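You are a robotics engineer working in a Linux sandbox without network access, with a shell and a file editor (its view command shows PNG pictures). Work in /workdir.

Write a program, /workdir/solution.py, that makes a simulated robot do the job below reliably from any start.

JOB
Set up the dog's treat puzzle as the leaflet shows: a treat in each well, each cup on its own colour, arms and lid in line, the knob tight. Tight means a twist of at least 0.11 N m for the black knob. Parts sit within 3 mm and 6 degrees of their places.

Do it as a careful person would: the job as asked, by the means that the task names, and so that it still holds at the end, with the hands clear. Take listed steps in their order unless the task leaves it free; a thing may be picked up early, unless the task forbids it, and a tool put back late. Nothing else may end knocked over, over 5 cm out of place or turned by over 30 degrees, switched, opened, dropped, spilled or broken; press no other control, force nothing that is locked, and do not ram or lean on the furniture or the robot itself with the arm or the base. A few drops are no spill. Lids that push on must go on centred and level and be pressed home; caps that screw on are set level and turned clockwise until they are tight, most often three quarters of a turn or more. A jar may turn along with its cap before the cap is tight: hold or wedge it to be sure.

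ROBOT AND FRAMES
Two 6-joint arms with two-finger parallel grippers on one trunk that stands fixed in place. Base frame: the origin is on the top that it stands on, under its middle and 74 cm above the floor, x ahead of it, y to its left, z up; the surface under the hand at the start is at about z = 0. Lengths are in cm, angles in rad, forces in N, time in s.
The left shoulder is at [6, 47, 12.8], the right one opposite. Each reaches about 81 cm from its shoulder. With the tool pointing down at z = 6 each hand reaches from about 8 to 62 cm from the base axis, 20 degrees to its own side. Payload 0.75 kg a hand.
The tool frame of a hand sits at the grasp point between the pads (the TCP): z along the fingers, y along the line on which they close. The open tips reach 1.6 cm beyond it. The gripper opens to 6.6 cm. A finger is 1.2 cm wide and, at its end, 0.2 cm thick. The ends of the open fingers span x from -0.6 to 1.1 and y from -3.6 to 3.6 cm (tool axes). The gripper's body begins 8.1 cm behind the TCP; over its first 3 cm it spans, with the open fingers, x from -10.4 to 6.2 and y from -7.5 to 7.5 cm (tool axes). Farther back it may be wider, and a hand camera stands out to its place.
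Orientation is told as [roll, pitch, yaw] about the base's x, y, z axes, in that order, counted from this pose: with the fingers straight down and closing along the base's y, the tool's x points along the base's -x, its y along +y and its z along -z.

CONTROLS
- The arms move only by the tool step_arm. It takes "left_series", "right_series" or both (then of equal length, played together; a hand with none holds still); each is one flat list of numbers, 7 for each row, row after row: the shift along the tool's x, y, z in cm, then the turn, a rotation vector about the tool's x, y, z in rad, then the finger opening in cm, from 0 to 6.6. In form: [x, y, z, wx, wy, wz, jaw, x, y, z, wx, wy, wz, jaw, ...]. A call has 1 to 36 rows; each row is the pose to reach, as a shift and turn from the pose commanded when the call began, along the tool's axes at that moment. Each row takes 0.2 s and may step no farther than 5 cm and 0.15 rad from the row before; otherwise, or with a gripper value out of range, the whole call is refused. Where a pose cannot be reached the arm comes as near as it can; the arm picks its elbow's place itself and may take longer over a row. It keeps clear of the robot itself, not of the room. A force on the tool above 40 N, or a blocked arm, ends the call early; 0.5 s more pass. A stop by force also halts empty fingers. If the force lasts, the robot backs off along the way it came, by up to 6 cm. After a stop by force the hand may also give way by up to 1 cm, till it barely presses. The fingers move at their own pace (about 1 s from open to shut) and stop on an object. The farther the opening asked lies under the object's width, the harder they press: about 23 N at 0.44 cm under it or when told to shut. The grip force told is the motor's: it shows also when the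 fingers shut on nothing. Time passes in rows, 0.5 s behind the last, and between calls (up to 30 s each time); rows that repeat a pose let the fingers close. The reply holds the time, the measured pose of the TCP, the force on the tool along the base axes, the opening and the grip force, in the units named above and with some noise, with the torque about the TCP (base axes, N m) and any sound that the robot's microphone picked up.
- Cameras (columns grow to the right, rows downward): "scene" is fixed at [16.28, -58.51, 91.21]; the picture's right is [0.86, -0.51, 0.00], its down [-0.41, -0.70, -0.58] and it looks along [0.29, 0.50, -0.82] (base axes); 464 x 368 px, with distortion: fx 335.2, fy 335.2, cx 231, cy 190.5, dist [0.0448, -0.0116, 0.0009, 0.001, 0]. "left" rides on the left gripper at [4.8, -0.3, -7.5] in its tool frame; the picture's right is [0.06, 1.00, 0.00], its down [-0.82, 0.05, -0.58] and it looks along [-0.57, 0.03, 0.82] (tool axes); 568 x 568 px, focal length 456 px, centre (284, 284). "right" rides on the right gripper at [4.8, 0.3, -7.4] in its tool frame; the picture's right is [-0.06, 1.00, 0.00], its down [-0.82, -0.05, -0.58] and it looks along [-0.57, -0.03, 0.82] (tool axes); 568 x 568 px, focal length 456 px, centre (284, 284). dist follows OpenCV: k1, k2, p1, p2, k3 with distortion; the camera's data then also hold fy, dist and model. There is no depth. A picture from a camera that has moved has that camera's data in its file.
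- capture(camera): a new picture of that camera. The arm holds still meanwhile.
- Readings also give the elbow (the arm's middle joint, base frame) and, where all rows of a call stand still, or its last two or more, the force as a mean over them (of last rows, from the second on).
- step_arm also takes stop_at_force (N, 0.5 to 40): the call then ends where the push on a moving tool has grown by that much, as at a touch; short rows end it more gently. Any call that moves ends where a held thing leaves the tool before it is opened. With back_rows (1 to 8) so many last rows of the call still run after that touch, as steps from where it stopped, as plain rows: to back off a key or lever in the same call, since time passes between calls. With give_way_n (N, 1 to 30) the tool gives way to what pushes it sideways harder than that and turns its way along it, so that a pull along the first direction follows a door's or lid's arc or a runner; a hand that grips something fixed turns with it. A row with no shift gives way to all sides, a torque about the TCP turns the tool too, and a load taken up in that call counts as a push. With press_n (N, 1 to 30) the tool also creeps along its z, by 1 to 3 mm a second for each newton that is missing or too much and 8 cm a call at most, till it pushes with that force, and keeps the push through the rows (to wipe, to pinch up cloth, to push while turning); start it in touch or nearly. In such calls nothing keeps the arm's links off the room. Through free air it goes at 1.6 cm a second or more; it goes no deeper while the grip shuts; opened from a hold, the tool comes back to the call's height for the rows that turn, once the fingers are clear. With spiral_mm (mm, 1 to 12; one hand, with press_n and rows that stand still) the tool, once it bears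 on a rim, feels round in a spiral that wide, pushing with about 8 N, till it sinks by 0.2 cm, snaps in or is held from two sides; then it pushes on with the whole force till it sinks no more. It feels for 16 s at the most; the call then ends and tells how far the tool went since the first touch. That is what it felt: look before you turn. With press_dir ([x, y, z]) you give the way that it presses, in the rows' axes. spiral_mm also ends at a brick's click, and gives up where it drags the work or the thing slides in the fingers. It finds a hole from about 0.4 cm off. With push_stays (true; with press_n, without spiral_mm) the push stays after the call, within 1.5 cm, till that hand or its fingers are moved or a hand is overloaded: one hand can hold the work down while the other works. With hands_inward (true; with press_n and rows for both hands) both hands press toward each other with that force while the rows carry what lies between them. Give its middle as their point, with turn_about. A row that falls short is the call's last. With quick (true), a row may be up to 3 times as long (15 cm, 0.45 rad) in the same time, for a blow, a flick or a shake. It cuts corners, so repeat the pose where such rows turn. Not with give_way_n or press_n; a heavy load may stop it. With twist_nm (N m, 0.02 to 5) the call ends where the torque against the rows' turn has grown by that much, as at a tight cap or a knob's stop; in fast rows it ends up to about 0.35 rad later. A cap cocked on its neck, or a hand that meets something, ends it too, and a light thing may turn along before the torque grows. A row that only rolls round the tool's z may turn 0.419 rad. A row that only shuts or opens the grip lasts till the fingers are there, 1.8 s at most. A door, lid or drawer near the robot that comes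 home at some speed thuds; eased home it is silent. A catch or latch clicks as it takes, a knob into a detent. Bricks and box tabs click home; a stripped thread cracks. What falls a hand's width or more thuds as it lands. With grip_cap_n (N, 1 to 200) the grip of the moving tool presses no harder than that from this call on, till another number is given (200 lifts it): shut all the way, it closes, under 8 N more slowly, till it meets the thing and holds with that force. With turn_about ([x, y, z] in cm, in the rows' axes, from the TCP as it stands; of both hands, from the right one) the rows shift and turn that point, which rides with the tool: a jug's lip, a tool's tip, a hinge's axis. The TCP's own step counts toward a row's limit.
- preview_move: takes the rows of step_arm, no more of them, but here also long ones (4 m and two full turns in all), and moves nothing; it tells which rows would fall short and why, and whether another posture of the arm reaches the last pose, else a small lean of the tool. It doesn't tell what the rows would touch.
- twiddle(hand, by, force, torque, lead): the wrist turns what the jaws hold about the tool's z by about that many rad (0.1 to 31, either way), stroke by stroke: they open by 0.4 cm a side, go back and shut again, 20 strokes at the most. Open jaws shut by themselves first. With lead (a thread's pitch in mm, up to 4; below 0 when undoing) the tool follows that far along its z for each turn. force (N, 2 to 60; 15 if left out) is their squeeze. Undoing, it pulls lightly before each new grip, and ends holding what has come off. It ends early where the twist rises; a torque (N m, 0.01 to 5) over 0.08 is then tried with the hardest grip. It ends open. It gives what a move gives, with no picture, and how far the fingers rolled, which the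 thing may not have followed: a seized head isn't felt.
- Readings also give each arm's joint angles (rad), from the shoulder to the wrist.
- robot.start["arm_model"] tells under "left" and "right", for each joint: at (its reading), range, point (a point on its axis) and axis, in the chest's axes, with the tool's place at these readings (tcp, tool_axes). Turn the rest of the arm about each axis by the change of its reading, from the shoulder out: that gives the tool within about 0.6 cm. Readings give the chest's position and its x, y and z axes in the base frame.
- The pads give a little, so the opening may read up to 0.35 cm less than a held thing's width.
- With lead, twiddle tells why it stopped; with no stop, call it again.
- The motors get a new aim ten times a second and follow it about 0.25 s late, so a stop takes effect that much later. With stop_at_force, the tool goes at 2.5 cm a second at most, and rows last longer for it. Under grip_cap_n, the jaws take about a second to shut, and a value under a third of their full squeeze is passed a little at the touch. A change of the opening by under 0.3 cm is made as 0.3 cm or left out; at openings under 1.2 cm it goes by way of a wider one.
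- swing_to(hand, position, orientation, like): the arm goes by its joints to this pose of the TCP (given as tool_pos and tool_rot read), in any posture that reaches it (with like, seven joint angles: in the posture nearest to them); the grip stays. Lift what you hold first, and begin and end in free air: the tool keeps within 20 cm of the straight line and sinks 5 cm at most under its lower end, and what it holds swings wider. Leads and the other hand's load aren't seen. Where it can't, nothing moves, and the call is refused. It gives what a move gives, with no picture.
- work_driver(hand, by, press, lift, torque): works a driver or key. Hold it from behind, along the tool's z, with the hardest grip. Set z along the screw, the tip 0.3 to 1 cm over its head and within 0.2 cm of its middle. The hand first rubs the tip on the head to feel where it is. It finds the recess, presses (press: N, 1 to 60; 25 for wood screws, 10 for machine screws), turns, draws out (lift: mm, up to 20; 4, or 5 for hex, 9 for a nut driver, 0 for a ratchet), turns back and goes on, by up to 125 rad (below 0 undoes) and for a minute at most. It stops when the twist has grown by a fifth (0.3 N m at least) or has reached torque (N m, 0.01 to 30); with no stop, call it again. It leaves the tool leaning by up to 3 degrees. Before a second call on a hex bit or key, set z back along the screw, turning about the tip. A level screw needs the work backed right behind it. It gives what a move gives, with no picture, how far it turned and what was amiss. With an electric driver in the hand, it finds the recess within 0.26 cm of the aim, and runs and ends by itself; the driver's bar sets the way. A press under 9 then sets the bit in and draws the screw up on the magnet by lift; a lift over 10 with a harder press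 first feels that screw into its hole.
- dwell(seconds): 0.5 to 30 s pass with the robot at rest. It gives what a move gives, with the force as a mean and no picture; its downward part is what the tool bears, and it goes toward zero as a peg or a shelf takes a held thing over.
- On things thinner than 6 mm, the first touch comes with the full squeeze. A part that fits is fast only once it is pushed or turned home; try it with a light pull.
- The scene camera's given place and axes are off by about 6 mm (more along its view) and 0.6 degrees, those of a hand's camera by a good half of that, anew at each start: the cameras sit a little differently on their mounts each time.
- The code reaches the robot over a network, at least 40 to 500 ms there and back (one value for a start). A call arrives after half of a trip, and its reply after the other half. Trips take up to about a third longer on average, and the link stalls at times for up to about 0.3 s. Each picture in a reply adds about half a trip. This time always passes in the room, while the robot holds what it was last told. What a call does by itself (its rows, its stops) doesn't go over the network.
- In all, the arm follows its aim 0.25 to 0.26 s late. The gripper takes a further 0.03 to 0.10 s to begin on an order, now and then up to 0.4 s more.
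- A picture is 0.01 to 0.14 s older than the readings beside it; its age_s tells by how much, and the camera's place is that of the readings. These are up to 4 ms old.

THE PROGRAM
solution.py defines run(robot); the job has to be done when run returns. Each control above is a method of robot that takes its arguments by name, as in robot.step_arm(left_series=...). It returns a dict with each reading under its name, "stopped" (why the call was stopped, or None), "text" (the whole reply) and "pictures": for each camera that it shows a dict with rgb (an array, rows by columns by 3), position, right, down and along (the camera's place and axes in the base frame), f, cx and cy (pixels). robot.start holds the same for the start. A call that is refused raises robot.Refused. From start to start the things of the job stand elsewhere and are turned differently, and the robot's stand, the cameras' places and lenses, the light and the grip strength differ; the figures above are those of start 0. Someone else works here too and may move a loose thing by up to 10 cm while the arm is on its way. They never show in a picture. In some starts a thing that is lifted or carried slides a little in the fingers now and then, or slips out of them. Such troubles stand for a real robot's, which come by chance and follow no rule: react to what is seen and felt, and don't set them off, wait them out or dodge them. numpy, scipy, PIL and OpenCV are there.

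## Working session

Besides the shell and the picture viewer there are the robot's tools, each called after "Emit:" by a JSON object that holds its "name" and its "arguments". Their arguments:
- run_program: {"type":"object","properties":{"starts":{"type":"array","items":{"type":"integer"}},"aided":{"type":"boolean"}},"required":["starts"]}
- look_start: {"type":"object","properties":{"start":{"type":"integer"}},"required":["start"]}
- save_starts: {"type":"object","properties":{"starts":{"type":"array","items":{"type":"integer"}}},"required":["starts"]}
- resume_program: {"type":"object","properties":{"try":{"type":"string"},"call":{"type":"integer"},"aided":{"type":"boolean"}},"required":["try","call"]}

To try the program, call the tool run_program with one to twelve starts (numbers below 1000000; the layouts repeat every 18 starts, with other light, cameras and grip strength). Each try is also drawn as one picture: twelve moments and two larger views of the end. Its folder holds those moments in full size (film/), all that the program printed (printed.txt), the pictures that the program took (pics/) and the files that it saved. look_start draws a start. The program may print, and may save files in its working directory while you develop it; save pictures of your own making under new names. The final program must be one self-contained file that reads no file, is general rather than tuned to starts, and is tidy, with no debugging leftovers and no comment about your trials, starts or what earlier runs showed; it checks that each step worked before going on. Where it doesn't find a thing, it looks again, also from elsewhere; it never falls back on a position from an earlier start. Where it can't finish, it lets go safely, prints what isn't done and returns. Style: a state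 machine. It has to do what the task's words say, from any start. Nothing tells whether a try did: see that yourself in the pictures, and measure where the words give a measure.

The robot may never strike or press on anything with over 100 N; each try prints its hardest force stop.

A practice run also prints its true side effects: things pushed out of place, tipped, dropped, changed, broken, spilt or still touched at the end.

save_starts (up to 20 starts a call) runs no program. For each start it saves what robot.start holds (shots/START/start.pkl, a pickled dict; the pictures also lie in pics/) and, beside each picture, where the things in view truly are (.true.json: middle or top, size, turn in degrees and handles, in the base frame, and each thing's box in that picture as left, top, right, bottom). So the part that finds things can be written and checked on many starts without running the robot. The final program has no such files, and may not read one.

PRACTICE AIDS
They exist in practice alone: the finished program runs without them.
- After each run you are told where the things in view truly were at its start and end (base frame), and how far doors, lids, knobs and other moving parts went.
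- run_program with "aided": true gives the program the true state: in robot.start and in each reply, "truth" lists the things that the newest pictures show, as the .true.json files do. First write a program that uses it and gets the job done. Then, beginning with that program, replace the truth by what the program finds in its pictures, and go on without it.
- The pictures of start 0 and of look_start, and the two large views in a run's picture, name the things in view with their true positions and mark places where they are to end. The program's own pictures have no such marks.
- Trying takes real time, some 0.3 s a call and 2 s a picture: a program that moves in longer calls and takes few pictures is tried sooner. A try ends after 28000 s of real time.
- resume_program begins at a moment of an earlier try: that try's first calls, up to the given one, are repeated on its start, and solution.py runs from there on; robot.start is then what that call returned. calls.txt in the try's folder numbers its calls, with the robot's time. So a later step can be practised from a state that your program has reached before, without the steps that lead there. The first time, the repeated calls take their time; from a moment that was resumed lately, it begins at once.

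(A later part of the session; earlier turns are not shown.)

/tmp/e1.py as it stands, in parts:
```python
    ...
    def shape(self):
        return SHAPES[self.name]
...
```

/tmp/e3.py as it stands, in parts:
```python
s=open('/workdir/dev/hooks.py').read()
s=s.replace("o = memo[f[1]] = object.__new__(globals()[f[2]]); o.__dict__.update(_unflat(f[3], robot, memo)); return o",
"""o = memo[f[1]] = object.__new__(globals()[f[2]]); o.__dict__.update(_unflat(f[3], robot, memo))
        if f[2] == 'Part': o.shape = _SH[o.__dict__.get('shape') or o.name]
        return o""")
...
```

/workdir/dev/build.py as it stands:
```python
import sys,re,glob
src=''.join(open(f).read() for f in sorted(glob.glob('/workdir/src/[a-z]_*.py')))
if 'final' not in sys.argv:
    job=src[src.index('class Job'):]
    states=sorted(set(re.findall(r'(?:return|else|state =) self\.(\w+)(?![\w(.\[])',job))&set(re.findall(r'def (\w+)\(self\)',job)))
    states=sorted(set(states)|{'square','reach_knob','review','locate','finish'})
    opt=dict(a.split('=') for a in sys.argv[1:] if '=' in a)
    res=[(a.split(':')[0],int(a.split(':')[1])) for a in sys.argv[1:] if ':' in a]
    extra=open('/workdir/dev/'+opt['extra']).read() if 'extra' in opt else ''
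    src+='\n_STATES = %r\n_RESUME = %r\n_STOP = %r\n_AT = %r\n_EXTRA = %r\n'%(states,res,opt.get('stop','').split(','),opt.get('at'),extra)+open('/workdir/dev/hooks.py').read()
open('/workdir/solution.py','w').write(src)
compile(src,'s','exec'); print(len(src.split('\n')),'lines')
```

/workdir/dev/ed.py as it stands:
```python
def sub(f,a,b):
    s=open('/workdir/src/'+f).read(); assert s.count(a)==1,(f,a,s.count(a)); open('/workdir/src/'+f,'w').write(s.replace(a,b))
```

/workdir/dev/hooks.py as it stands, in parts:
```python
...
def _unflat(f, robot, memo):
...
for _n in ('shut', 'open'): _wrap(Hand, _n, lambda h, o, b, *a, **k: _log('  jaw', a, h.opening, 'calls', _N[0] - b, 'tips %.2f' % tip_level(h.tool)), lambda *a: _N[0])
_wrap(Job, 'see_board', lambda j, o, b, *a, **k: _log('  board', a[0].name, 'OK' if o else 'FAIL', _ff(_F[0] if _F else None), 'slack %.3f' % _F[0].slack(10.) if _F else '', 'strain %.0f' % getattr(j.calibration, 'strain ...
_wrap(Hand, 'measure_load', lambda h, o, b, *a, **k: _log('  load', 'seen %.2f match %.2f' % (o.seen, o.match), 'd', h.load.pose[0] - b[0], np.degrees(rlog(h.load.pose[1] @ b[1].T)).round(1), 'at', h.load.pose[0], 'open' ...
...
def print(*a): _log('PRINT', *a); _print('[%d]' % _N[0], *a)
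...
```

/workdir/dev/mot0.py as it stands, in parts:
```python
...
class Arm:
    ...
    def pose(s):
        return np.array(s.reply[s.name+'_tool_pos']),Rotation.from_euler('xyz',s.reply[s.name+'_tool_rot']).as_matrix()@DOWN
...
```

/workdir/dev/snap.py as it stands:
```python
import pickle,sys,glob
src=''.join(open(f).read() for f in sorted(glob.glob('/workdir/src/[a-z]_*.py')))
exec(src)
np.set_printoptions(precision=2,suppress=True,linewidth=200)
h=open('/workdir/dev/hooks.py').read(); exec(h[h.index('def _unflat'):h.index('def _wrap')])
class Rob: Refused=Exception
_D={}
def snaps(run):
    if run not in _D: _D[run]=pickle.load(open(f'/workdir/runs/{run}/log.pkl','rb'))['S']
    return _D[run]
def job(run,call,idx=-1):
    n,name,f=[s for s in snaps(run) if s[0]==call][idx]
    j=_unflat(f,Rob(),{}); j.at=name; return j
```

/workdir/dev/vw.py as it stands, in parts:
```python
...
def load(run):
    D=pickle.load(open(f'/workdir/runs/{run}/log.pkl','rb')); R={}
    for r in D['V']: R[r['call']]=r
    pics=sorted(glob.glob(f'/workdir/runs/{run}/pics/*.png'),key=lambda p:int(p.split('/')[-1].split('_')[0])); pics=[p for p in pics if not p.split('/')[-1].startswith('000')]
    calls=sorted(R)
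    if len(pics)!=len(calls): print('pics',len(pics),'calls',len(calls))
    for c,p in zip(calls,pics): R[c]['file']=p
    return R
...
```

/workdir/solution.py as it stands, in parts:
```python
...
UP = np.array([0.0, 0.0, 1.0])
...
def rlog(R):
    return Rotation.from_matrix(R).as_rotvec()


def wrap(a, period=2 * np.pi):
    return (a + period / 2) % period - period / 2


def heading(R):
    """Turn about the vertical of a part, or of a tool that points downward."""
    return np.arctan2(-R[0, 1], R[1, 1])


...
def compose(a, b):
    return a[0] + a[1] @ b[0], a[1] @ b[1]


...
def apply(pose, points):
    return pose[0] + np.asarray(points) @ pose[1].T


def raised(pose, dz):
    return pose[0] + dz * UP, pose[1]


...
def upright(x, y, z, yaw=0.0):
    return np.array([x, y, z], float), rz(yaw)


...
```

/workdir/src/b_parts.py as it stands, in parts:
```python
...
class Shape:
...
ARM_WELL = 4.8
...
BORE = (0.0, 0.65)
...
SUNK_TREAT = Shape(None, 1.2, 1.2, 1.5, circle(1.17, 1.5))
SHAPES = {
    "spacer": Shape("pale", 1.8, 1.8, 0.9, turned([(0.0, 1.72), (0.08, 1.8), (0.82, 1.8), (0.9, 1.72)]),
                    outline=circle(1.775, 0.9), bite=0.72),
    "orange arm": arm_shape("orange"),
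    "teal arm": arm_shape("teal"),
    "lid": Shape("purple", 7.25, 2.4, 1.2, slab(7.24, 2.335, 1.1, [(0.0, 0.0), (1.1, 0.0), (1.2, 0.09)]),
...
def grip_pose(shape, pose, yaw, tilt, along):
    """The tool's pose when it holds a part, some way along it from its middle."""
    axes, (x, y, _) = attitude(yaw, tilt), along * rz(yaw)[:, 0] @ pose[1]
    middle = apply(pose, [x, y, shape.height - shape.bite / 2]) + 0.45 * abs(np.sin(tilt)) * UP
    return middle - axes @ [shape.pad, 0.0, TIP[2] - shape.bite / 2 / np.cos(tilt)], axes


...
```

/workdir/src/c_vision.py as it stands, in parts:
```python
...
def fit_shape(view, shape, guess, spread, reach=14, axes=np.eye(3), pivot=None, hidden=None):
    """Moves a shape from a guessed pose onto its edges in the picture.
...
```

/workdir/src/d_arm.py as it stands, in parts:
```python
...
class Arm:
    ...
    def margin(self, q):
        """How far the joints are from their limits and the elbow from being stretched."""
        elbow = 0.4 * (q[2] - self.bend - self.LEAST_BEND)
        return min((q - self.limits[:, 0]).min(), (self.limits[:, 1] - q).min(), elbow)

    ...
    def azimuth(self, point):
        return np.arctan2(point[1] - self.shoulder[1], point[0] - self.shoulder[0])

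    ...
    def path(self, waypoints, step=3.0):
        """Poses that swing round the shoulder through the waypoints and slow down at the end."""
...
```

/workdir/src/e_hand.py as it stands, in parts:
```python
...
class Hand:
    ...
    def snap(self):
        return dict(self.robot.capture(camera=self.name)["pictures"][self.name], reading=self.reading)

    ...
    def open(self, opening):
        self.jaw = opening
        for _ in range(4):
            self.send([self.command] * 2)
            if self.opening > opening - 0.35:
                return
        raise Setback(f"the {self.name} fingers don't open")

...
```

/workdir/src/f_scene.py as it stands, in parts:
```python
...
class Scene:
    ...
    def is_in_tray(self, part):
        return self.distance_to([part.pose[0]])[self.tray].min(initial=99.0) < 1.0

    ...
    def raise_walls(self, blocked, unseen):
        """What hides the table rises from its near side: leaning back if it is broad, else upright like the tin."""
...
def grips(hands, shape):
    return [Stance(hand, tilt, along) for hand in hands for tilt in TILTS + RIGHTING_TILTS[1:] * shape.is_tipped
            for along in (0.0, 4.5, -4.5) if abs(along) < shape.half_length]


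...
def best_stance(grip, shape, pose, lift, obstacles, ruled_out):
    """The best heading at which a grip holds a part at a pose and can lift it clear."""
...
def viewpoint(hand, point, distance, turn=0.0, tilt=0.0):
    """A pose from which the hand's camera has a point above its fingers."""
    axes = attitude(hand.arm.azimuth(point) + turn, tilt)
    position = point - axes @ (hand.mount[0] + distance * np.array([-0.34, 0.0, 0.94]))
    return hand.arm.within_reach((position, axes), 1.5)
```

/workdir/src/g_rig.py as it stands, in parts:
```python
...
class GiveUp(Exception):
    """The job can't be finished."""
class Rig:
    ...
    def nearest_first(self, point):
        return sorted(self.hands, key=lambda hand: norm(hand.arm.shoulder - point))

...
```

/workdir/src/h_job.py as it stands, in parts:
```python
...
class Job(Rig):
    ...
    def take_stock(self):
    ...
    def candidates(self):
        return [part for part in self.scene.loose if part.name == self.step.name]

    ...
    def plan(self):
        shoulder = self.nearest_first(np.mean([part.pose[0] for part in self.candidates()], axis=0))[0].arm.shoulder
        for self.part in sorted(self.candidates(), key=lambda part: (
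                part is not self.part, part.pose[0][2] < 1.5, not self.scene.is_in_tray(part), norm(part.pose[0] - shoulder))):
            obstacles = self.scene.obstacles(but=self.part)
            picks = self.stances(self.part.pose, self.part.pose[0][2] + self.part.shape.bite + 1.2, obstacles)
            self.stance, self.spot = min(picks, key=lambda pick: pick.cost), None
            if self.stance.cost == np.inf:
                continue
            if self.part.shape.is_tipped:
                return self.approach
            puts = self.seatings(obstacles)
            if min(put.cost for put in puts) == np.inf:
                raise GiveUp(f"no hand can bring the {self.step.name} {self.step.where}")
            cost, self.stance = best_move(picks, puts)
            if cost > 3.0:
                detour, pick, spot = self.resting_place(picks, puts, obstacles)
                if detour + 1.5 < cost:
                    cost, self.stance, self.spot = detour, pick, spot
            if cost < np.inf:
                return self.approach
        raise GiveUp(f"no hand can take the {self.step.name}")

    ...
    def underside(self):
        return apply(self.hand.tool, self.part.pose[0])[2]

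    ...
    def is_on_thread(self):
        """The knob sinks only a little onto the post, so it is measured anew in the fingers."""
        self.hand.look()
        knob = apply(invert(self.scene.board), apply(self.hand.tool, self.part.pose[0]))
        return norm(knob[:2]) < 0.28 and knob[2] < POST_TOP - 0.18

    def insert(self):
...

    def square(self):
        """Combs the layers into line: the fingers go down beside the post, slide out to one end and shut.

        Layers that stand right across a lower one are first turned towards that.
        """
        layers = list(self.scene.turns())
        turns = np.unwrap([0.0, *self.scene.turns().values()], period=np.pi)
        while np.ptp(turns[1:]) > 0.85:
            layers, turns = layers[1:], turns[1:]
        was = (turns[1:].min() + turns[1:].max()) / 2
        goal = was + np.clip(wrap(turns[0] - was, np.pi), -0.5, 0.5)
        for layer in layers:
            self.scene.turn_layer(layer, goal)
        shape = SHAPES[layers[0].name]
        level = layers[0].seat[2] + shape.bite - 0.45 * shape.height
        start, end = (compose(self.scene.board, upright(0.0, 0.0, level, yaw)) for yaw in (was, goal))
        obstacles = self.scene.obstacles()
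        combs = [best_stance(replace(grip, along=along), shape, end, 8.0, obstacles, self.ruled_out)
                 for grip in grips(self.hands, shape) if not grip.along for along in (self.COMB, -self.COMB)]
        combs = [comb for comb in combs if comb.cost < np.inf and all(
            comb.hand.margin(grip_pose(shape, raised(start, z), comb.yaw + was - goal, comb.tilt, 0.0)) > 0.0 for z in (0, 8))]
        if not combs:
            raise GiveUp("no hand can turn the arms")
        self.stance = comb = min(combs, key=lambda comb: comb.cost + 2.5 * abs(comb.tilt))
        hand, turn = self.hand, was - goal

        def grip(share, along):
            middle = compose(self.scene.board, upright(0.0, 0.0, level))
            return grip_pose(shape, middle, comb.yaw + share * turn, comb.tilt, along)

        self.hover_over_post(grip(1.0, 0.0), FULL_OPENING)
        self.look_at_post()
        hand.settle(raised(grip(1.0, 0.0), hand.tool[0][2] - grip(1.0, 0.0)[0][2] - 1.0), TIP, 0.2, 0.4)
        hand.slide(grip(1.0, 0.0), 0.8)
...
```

```bash
cd /workdir && cat > dev/stock.py <<'EOF'
"""stock.py RUNS: take_stock again with today's source, against what the run found"""
exec(open('/workdir/dev/snap.py').read())
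import sys; sys.path.insert(0,'/workdir/dev')
import vw
from collections import Counter
for r in sys.argv[1:]:
    S=snaps(r); i=[i for i,s in enumerate(S) if s[1]=='take_stock'][0]; j=_unflat(S[i][2],Rob(),{}); old=_unflat(S[i+1][2],Rob(),{}).scene.loose; R=vw.load(r)
    j.scene.bare,j.scene.tray=np.zeros((2,*j.scene.CELLS.shape[:2]),bool)
    for h,p in j.pictures: p['rgb']=cv2.imread(R[p['call']]['file'])[...,::-1].copy()
    j.take_stock(); new=j.scene.loose
    d=lambda A,B:[(p.name,p.pose[0].round(1).tolist()) for p in A if not any(q.name==p.name and norm(q.pose[0]-p.pose[0])<1 for q in B)]
    c=Counter(p.name for p in new)
    print(r[-3:],len(old),len(new),'treats',c['treat'],'in tray',sum(p.name=='treat' and j.scene.is_in_tray(p) for p in new),'missing',[n for n in SHAPES if not c[n]],'gone',d(old,new),'new',d(new,old))
EOF
(python3 dev/stock.py $(ls runs | grep ^035) > /tmp/a.txt &) ; python3 dev/stock.py $(ls runs | grep ^031); sleep 5; cat /tmp/a.txt
```

```text
103 18 18 treats 9 in tray 8 missing [] gone [] new []
104 17 18 treats 9 in tray 8 missing [] gone [] new [('treat', [29.1, 29.2, 0.4])]
107 18 18 treats 9 in tray 8 missing [] gone [] new []
108 19 19 treats 10 in tray 8 missing [] gone [] new []
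112 17 17 treats 8 in tray 8 missing [] gone [] new []
113 17 17 treats 8 in tray 8 missing [] gone [] new []
114 17 17 treats 8 in tray 8 missing [] gone [] new []
115 19 18 treats 9 in tray 8 missing [] gone [('treat', [46.3, 32.5, 0.4])] new []
116 17 17 treats 8 in tray 8 missing [] gone [] new []
117 18 18 treats 9 in tray 8 missing [] gone [] new []
118 18 19 treats 10 in tray 8 missing [] gone [] new [('treat', [64.6, -1.9, 0.4])]
119 18 18 treats 9 in tray 8 missing [] gone [] new []
120 18 18 treats 9 in tray 8 missing [] gone [] new []
121 17 17 treats 8 in tray 8 missing [] gone [] new []
122 18 18 treats 9 in tray 8 missing [] gone [] new []
123 18 18 treats 9 in tray 8 missing [] gone [] new []
124 17 17 treats 8 in tray 8 missing [] gone [] new []
125 18 18 treats 9 in tray 8 missing [] gone [] new []
126 18 19 treats 10 in tray 8 missing [] gone [] new [('treat', [20.9, 24.7, 0.4])]
127 17 17 treats 8 in tray 8 missing [] gone [] new []
128 17 17 treats 8 in tray 8 missing [] gone [] new []
129 17 17 treats 8 in tray 8 missing [] gone [] new []
130 18 18 treats 9 in tray 8 missing [] gone [] new []
131 17 17 treats 8 in tray 8 missing [] gone [] new []
```

```bash
cd /workdir && python3 dev/build.py final && awk 'length>120{print FILENAME":"FNR": "length": "$0}' src/*.py; cat > dev/unused.py <<'EOF'
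import ast,re,collections
src=open('/workdir/solution.py').read(); t=ast.parse(src)
words=collections.Counter(re.findall(r'[A-Za-z_]\w*',src))
for n in ast.walk(t):
    if isinstance(n,(ast.FunctionDef,ast.ClassDef)) and words[n.name]<2: print('def',n.name)
    if isinstance(n,ast.Name) and isinstance(n.ctx,ast.Store) and words[n.id]<2 and n.id!='_': print('name',n.id)
loads={n.attr for n in ast.walk(t) if isinstance(n,ast.Attribute) and isinstance(n.ctx,ast.Load)}
print('attrs never read',{n.attr for n in ast.walk(t) if isinstance(n,ast.Attribute) and isinstance(n.ctx,ast.Store)}-loads)
for f in ast.walk(t):
    if isinstance(f,ast.FunctionDef):
        st={n.id for n in ast.walk(f) if isinstance(n,ast.Name) and isinstance(n.ctx,ast.Store)}|{a.arg for a in f.args.args}
        ld={n.id for n in ast.walk(f) if isinstance(n,ast.Name) and isinstance(n.ctx,ast.Load)}
        if st-ld-{'_','self'}: print(f.name,st-ld-{'_','self'})
for n in ast.walk(t):
    if isinstance(n,(ast.Import,ast.ImportFrom)):
        for a in n.names:
            if words[a.asname or a.name]<2: print('import',a.name)
EOF
python3 dev/unused.py; grep -n "strain\b\|\.strain" src/*.py
```

```text
2120 lines
src/b_parts.py:45: 121:     return Shape(colour, 7.25, 2.4, 2.3, hull, holes=[BORE, (-ARM_WELL, 1.58), (ARM_WELL, 1.58)], bite=1.9, squeeze=20.0)
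src/c_vision.py:269: 124:         inside, outside = (np.minimum(norm(ring - core, axis=1) / (norm(core, axis=1) + 1), 0.3) for ring in (inner, outer))
src/c_vision.py:273: 126:     fit = fit_shape(view, SUNK_TREAT, max(guesses, key=distinctness), [0.2, 0.2, 0.15, 0.003, 0.003, 0.003], 4, hidden=hidden)
src/e_hand.py:195: 125:             if norm(rlog(pose[1].T @ tool[1])) < self.LEAN and (1 not in stay or abs(goal - apply(tool, point))[2] < height):
src/f_scene.py:56: 122:         return {step: wrap(heading(part.pose[1]), np.pi) for step, part in self.placed.items() if not part.shape.is_round}
src/f_scene.py:162: 127:         self.raise_walls(ndimage.binary_opening(ndimage.binary_closing(covered, np.ones((5, 5))), np.ones((4, 4))), shown == 0)
src/f_scene.py:254: 121:     return [max(takewhile(is_free, azimuth + way * np.arange(0.0, 3.0, 0.1)), key=lambda yaw: way * yaw, default=azimuth)
src/g_rig.py:60: 123:             for distance, more, tilt in ((23, 0.0, 0.15), (24, -0.6 * np.sign(turn), 0.2), (27, 0.3 * np.sign(turn), 0.1)):
src/g_rig.py:66: 135:         return [(hand, viewpoint(hand, pose[0] + 2.0 * UP, 25, wrap(heading(pose[1]) - hand.arm.azimuth(pose[0]), np.pi) + more, 0.35))
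src/h_job.py:150: 123:         shoulders = [[stance.hand.arm.shoulder for stance in stances if stance.cost < np.inf] for stances in (picks, puts)]
src/h_job.py:171: 127:                 part is not self.part, part.pose[0][2] < 1.5, not self.scene.is_in_tray(part), norm(part.pose[0] - shoulder))):
src/h_job.py:375: 122:             is_down = self.is_on_thread() if self.step is self.knob and not self.spot else self.underside() < bottom + 0.4
src/h_job.py:494: 127:             comb.hand.margin(grip_pose(shape, raised(start, z), comb.yaw + was - goal, comb.tilt, 0.0)) > 0.0 for z in (0, 8))]
def __post_init__
attrs never read set()
src/d_arm.py:179:            self.strain = residual @ weight @ residual + (state - prior) @ firmness @ (state - prior)
src/d_arm.py:180:            if self.strain < 50:
```

```bash
cd /workdir && cat > dev/e1.py <<'EOF'
from ed import sub
sub('b_parts.py','''    return Shape(colour, 7.25, 2.4, 2.3, hull, holes=[BORE, (-ARM_WELL, 1.58), (ARM_WELL, 1.58)], bite=1.9, squeeze=20.0)
''','''    holes = [BORE, (-ARM_WELL, 1.58), (ARM_WELL, 1.58)]
    return Shape(colour, 7.25, 2.4, 2.3, hull, holes=holes, bite=1.9, squeeze=20.0)
''')
sub('c_vision.py','''        inside, outside = (np.minimum(norm(ring - core, axis=1) / (norm(core, axis=1) + 1), 0.3) for ring in (inner, outer))
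''','''        inside, outside = np.minimum(norm([inner - core, outer - core], axis=2) / (norm(core, axis=1) + 1), 0.3)
''')
sub('c_vision.py','''    fit = fit_shape(view, SUNK_TREAT, max(guesses, key=distinctness), [0.2, 0.2, 0.15, 0.003, 0.003, 0.003], 4, hidden=hidden)
''','''    spread = [0.2, 0.2, 0.15, 0.003, 0.003, 0.003]
    fit = fit_shape(view, SUNK_TREAT, max(guesses, key=distinctness), spread, 4, hidden=hidden)
''')
sub('e_hand.py','''            if norm(rlog(pose[1].T @ tool[1])) < self.LEAN and (1 not in stay or abs(goal - apply(tool, point))[2] < height):
''','''            is_level = 1 not in stay or abs(goal - apply(tool, point))[2] < height
            if is_level and norm(rlog(pose[1].T @ tool[1])) < self.LEAN:
''')
sub('f_scene.py','''        return {step: wrap(heading(part.pose[1]), np.pi) for step, part in self.placed.items() if not part.shape.is_round}
''','''        return {step: wrap(heading(part.pose[1]), np.pi)
                for step, part in self.placed.items() if not part.shape.is_round}
''')
sub('f_scene.py','''        self.raise_walls(ndimage.binary_opening(ndimage.binary_closing(covered, np.ones((5, 5))), np.ones((4, 4))), shown == 0)
''','''        covered = ndimage.binary_closing(covered, np.ones((5, 5)))
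        self.raise_walls(ndimage.binary_opening(covered, np.ones((4, 4))), shown == 0)
''')
sub('f_scene.py','''    return [max(takewhile(is_free, azimuth + way * np.arange(0.0, 3.0, 0.1)), key=lambda yaw: way * yaw, default=azimuth)
            for way in (1, -1)]
''','''    return [[azimuth, *takewhile(is_free, azimuth + way * np.arange(0.0, 3.0, 0.1))][-1] for way in (1, -1)]
''')
sub('g_rig.py','''            for distance, more, tilt in ((23, 0.0, 0.15), (24, -0.6 * np.sign(turn), 0.2), (27, 0.3 * np.sign(turn), 0.1)):
                places.append((hand, viewpoint(hand, middle, distance, turn + more, tilt)))
''','''            for distance, more, tilt in ((23, 0.0, 0.15), (24, -0.6, 0.2), (27, 0.3, 0.1)):
                places.append((hand, viewpoint(hand, middle, distance, turn + more * np.sign(turn), tilt)))
''')
sub('g_rig.py','''        return [(hand, viewpoint(hand, pose[0] + 2.0 * UP, 25, wrap(heading(pose[1]) - hand.arm.azimuth(pose[0]), np.pi) + more, 0.35))
                for hand in self.nearest_first(pose[0]) for more in (0.0, 0.5, -0.5, np.pi)]
''','''        middle, places = pose[0] + 2.0 * UP, []
        for hand in self.nearest_first(middle):
            turn = wrap(heading(pose[1]) - hand.arm.azimuth(middle), np.pi)
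            places += [(hand, viewpoint(hand, middle, 25, turn + more, 0.35)) for more in (0.0, 0.5, -0.5, np.pi)]
        return places
''')
sub('h_job.py','''        shoulders = [[stance.hand.arm.shoulder for stance in stances if stance.cost < np.inf] for stances in (picks, puts)]
''','''        shoulders = [[way.hand.arm.shoulder for way in ways if way.cost < np.inf] for ways in (picks, puts)]
''')
sub('h_job.py','''        for self.part in sorted(self.candidates(), key=lambda part: (
                part is not self.part, part.pose[0][2] < 1.5, not self.scene.is_in_tray(part), norm(part.pose[0] - shoulder))):
''','''
        def rank(part):
            """First the part already chosen, then one that has fallen on the puzzle, then those in the tray."""
            is_low = part.pose[0][2] < 1.5
            return part is not self.part, is_low, not self.scene.is_in_tray(part), norm(part.pose[0] - shoulder)

        for self.part in sorted(self.candidates(), key=rank):
''')
sub('h_job.py','''            is_down = self.is_on_thread() if self.step is self.knob and not self.spot else self.underside() < bottom + 0.4
''','''            is_threaded = self.step is self.knob and not self.spot
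            is_down = self.is_on_thread() if is_threaded else self.underside() < bottom + 0.4
''')
sub('h_job.py','''        start, end = (compose(self.scene.board, upright(0.0, 0.0, level, yaw)) for yaw in (was, goal))
        obstacles = self.scene.obstacles()
        combs = [best_stance(replace(grip, along=along), shape, end, 8.0, obstacles, self.ruled_out)
                 for grip in grips(self.hands, shape) if not grip.along for along in (self.COMB, -self.COMB)]
        combs = [comb for comb in combs if comb.cost < np.inf and all(
            comb.hand.margin(grip_pose(shape, raised(start, z), comb.yaw + was - goal, comb.tilt, 0.0)) > 0.0 for z in (0, 8))]
        if not combs:
            raise GiveUp("no hand can turn the arms")
        self.stance = comb = min(combs, key=lambda comb: comb.cost + 2.5 * abs(comb.tilt))
        hand, turn = self.hand, was - goal
''','''        self.stance = comb = self.comb_for(shape, level, was, goal)
        hand, turn = self.hand, was - goal
''')
sub('h_job.py','''    def square(self):
''','''    def comb_for(self, shape, level, was, goal):
        """The best stance in which to turn the layers from a height up, from one heading on the board to another."""
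        start, end = (compose(self.scene.board, upright(0.0, 0.0, level, yaw)) for yaw in (was, goal))
        obstacles = self.scene.obstacles()

        def can_begin(comb):
            tool = grip_pose(shape, start, comb.yaw + was - goal, comb.tilt, 0.0)
            return min(comb.hand.margin(tool), comb.hand.margin(raised(tool, 8.0))) > 0.0

        combs = [best_stance(replace(grip, along=along), shape, end, 8.0, obstacles, self.ruled_out)
                 for grip in grips(self.hands, shape) if not grip.along for along in (self.COMB, -self.COMB)]
        combs = [comb for comb in combs if comb.cost < np.inf and can_begin(comb)]
        if not combs:
            raise GiveUp("no hand can turn the arms")
        return min(combs, key=lambda comb: comb.cost + 2.5 * abs(comb.tilt))

    def square(self):
''')
sub('d_arm.py','''            self.strain = residual @ weight @ residual + (state - prior) @ firmness @ (state - prior)
            if self.strain < 50:
''','''            strain = residual @ weight @ residual + (state - prior) @ firmness @ (state - prior)
            if strain < 50:
''')
EOF
cd dev && python3 e1.py; cd ..; python3 dev/build.py final; awk 'length>120{print FILENAME":"FNR": "length": "$0}' src/*.py; python3 dev/unused.py; grep -n -B3 -A3 "^class Setback\|^# ---" solution.py | grep -v "^--$" | head -80
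```

```text
2141 lines
def __post_init__
attrs never read set()
14-from scipy import ndimage
15-from scipy.spatial.transform import Rotation
16-
17:# ---------------------------------------------------------------- geometry
18-
19-UP = np.array([0.0, 0.0, 1.0])
20-DOWN = np.diag([-1.0, 1.0, -1.0])
97-    return np.vstack([circle(radius, z) for z, radius in levels])
98-
99-
100:# ---------------------------------------------------------------- the things
101-
102-@dataclass
103-class Shape:
258-    return np.max([np.abs(x) - shape.half_length, np.abs(y) - shape.half_width, -z], axis=0).min(initial=20.0)
259-
260-
261:# ---------------------------------------------------------------- vision
262-
263-TABLE_TINT = np.array([0.80, 0.91, 1.0])
264-
617-    return shift if np.sum(np.abs(offsets - rows @ step) < 1.2) > 55 else None
618-
619-
620:# ---------------------------------------------------------------- the arms
621-
622-class Arm:
623-    """Kinematics of one arm, in the frame of its own readings."""
804-        return False
805-
806-
807:class Setback(Exception):
808-    """Something went wrong that another try may mend."""
809-
810-
1060-        return "every row is in reach" in self.robot.preview_move(**{self.name + "_series": row})
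1061-
1062-
1063:# ---------------------------------------------------------------- the scene
1064-
1065-@dataclass(eq=False)
1066-class Part:
1245-        return ndimage.distance_transform_edt(np.pad(free, 1))[1:-1, 1:-1]
1246-
1247-
1248:# ---------------------------------------------------------------- planning
1249-
1250-TILTS = (0.0, 0.12, 0.24, 0.36, 0.48, 0.6, -0.15, -0.3)
1251-RIGHTING_TILTS = (-0.3, -0.45, -0.6)                # a tipped part is taken at one of these,
1357-    return hand.arm.within_reach((position, axes), 1.5)
1358-
1359-
1360:# ---------------------------------------------------------------- both hands at the table
1361-
1362-class GiveUp(Exception):
1363-    """The job can't be finished."""
1472-        raise GiveUp("the board can't be found")
1473-
1474-
1475:# ---------------------------------------------------------------- the job
1476-
1477-class Job(Rig):
1478-    """The state machine: each state is a method that returns the next one."""
```

```bash
cd /workdir && sed -i '1i # ---------------------------------------------------------------- a hand\n' src/e_hand.py && head -5 src/e_hand.py && sed -i "s/, 'strain %.0f' % getattr(j.calibration, 'strain', -1)//" dev/hooks.py && python3 dev/build.py
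```

```text
# ---------------------------------------------------------------- a hand

class Setback(Exception):
    """Something went wrong that another try may mend."""

2277 lines
```

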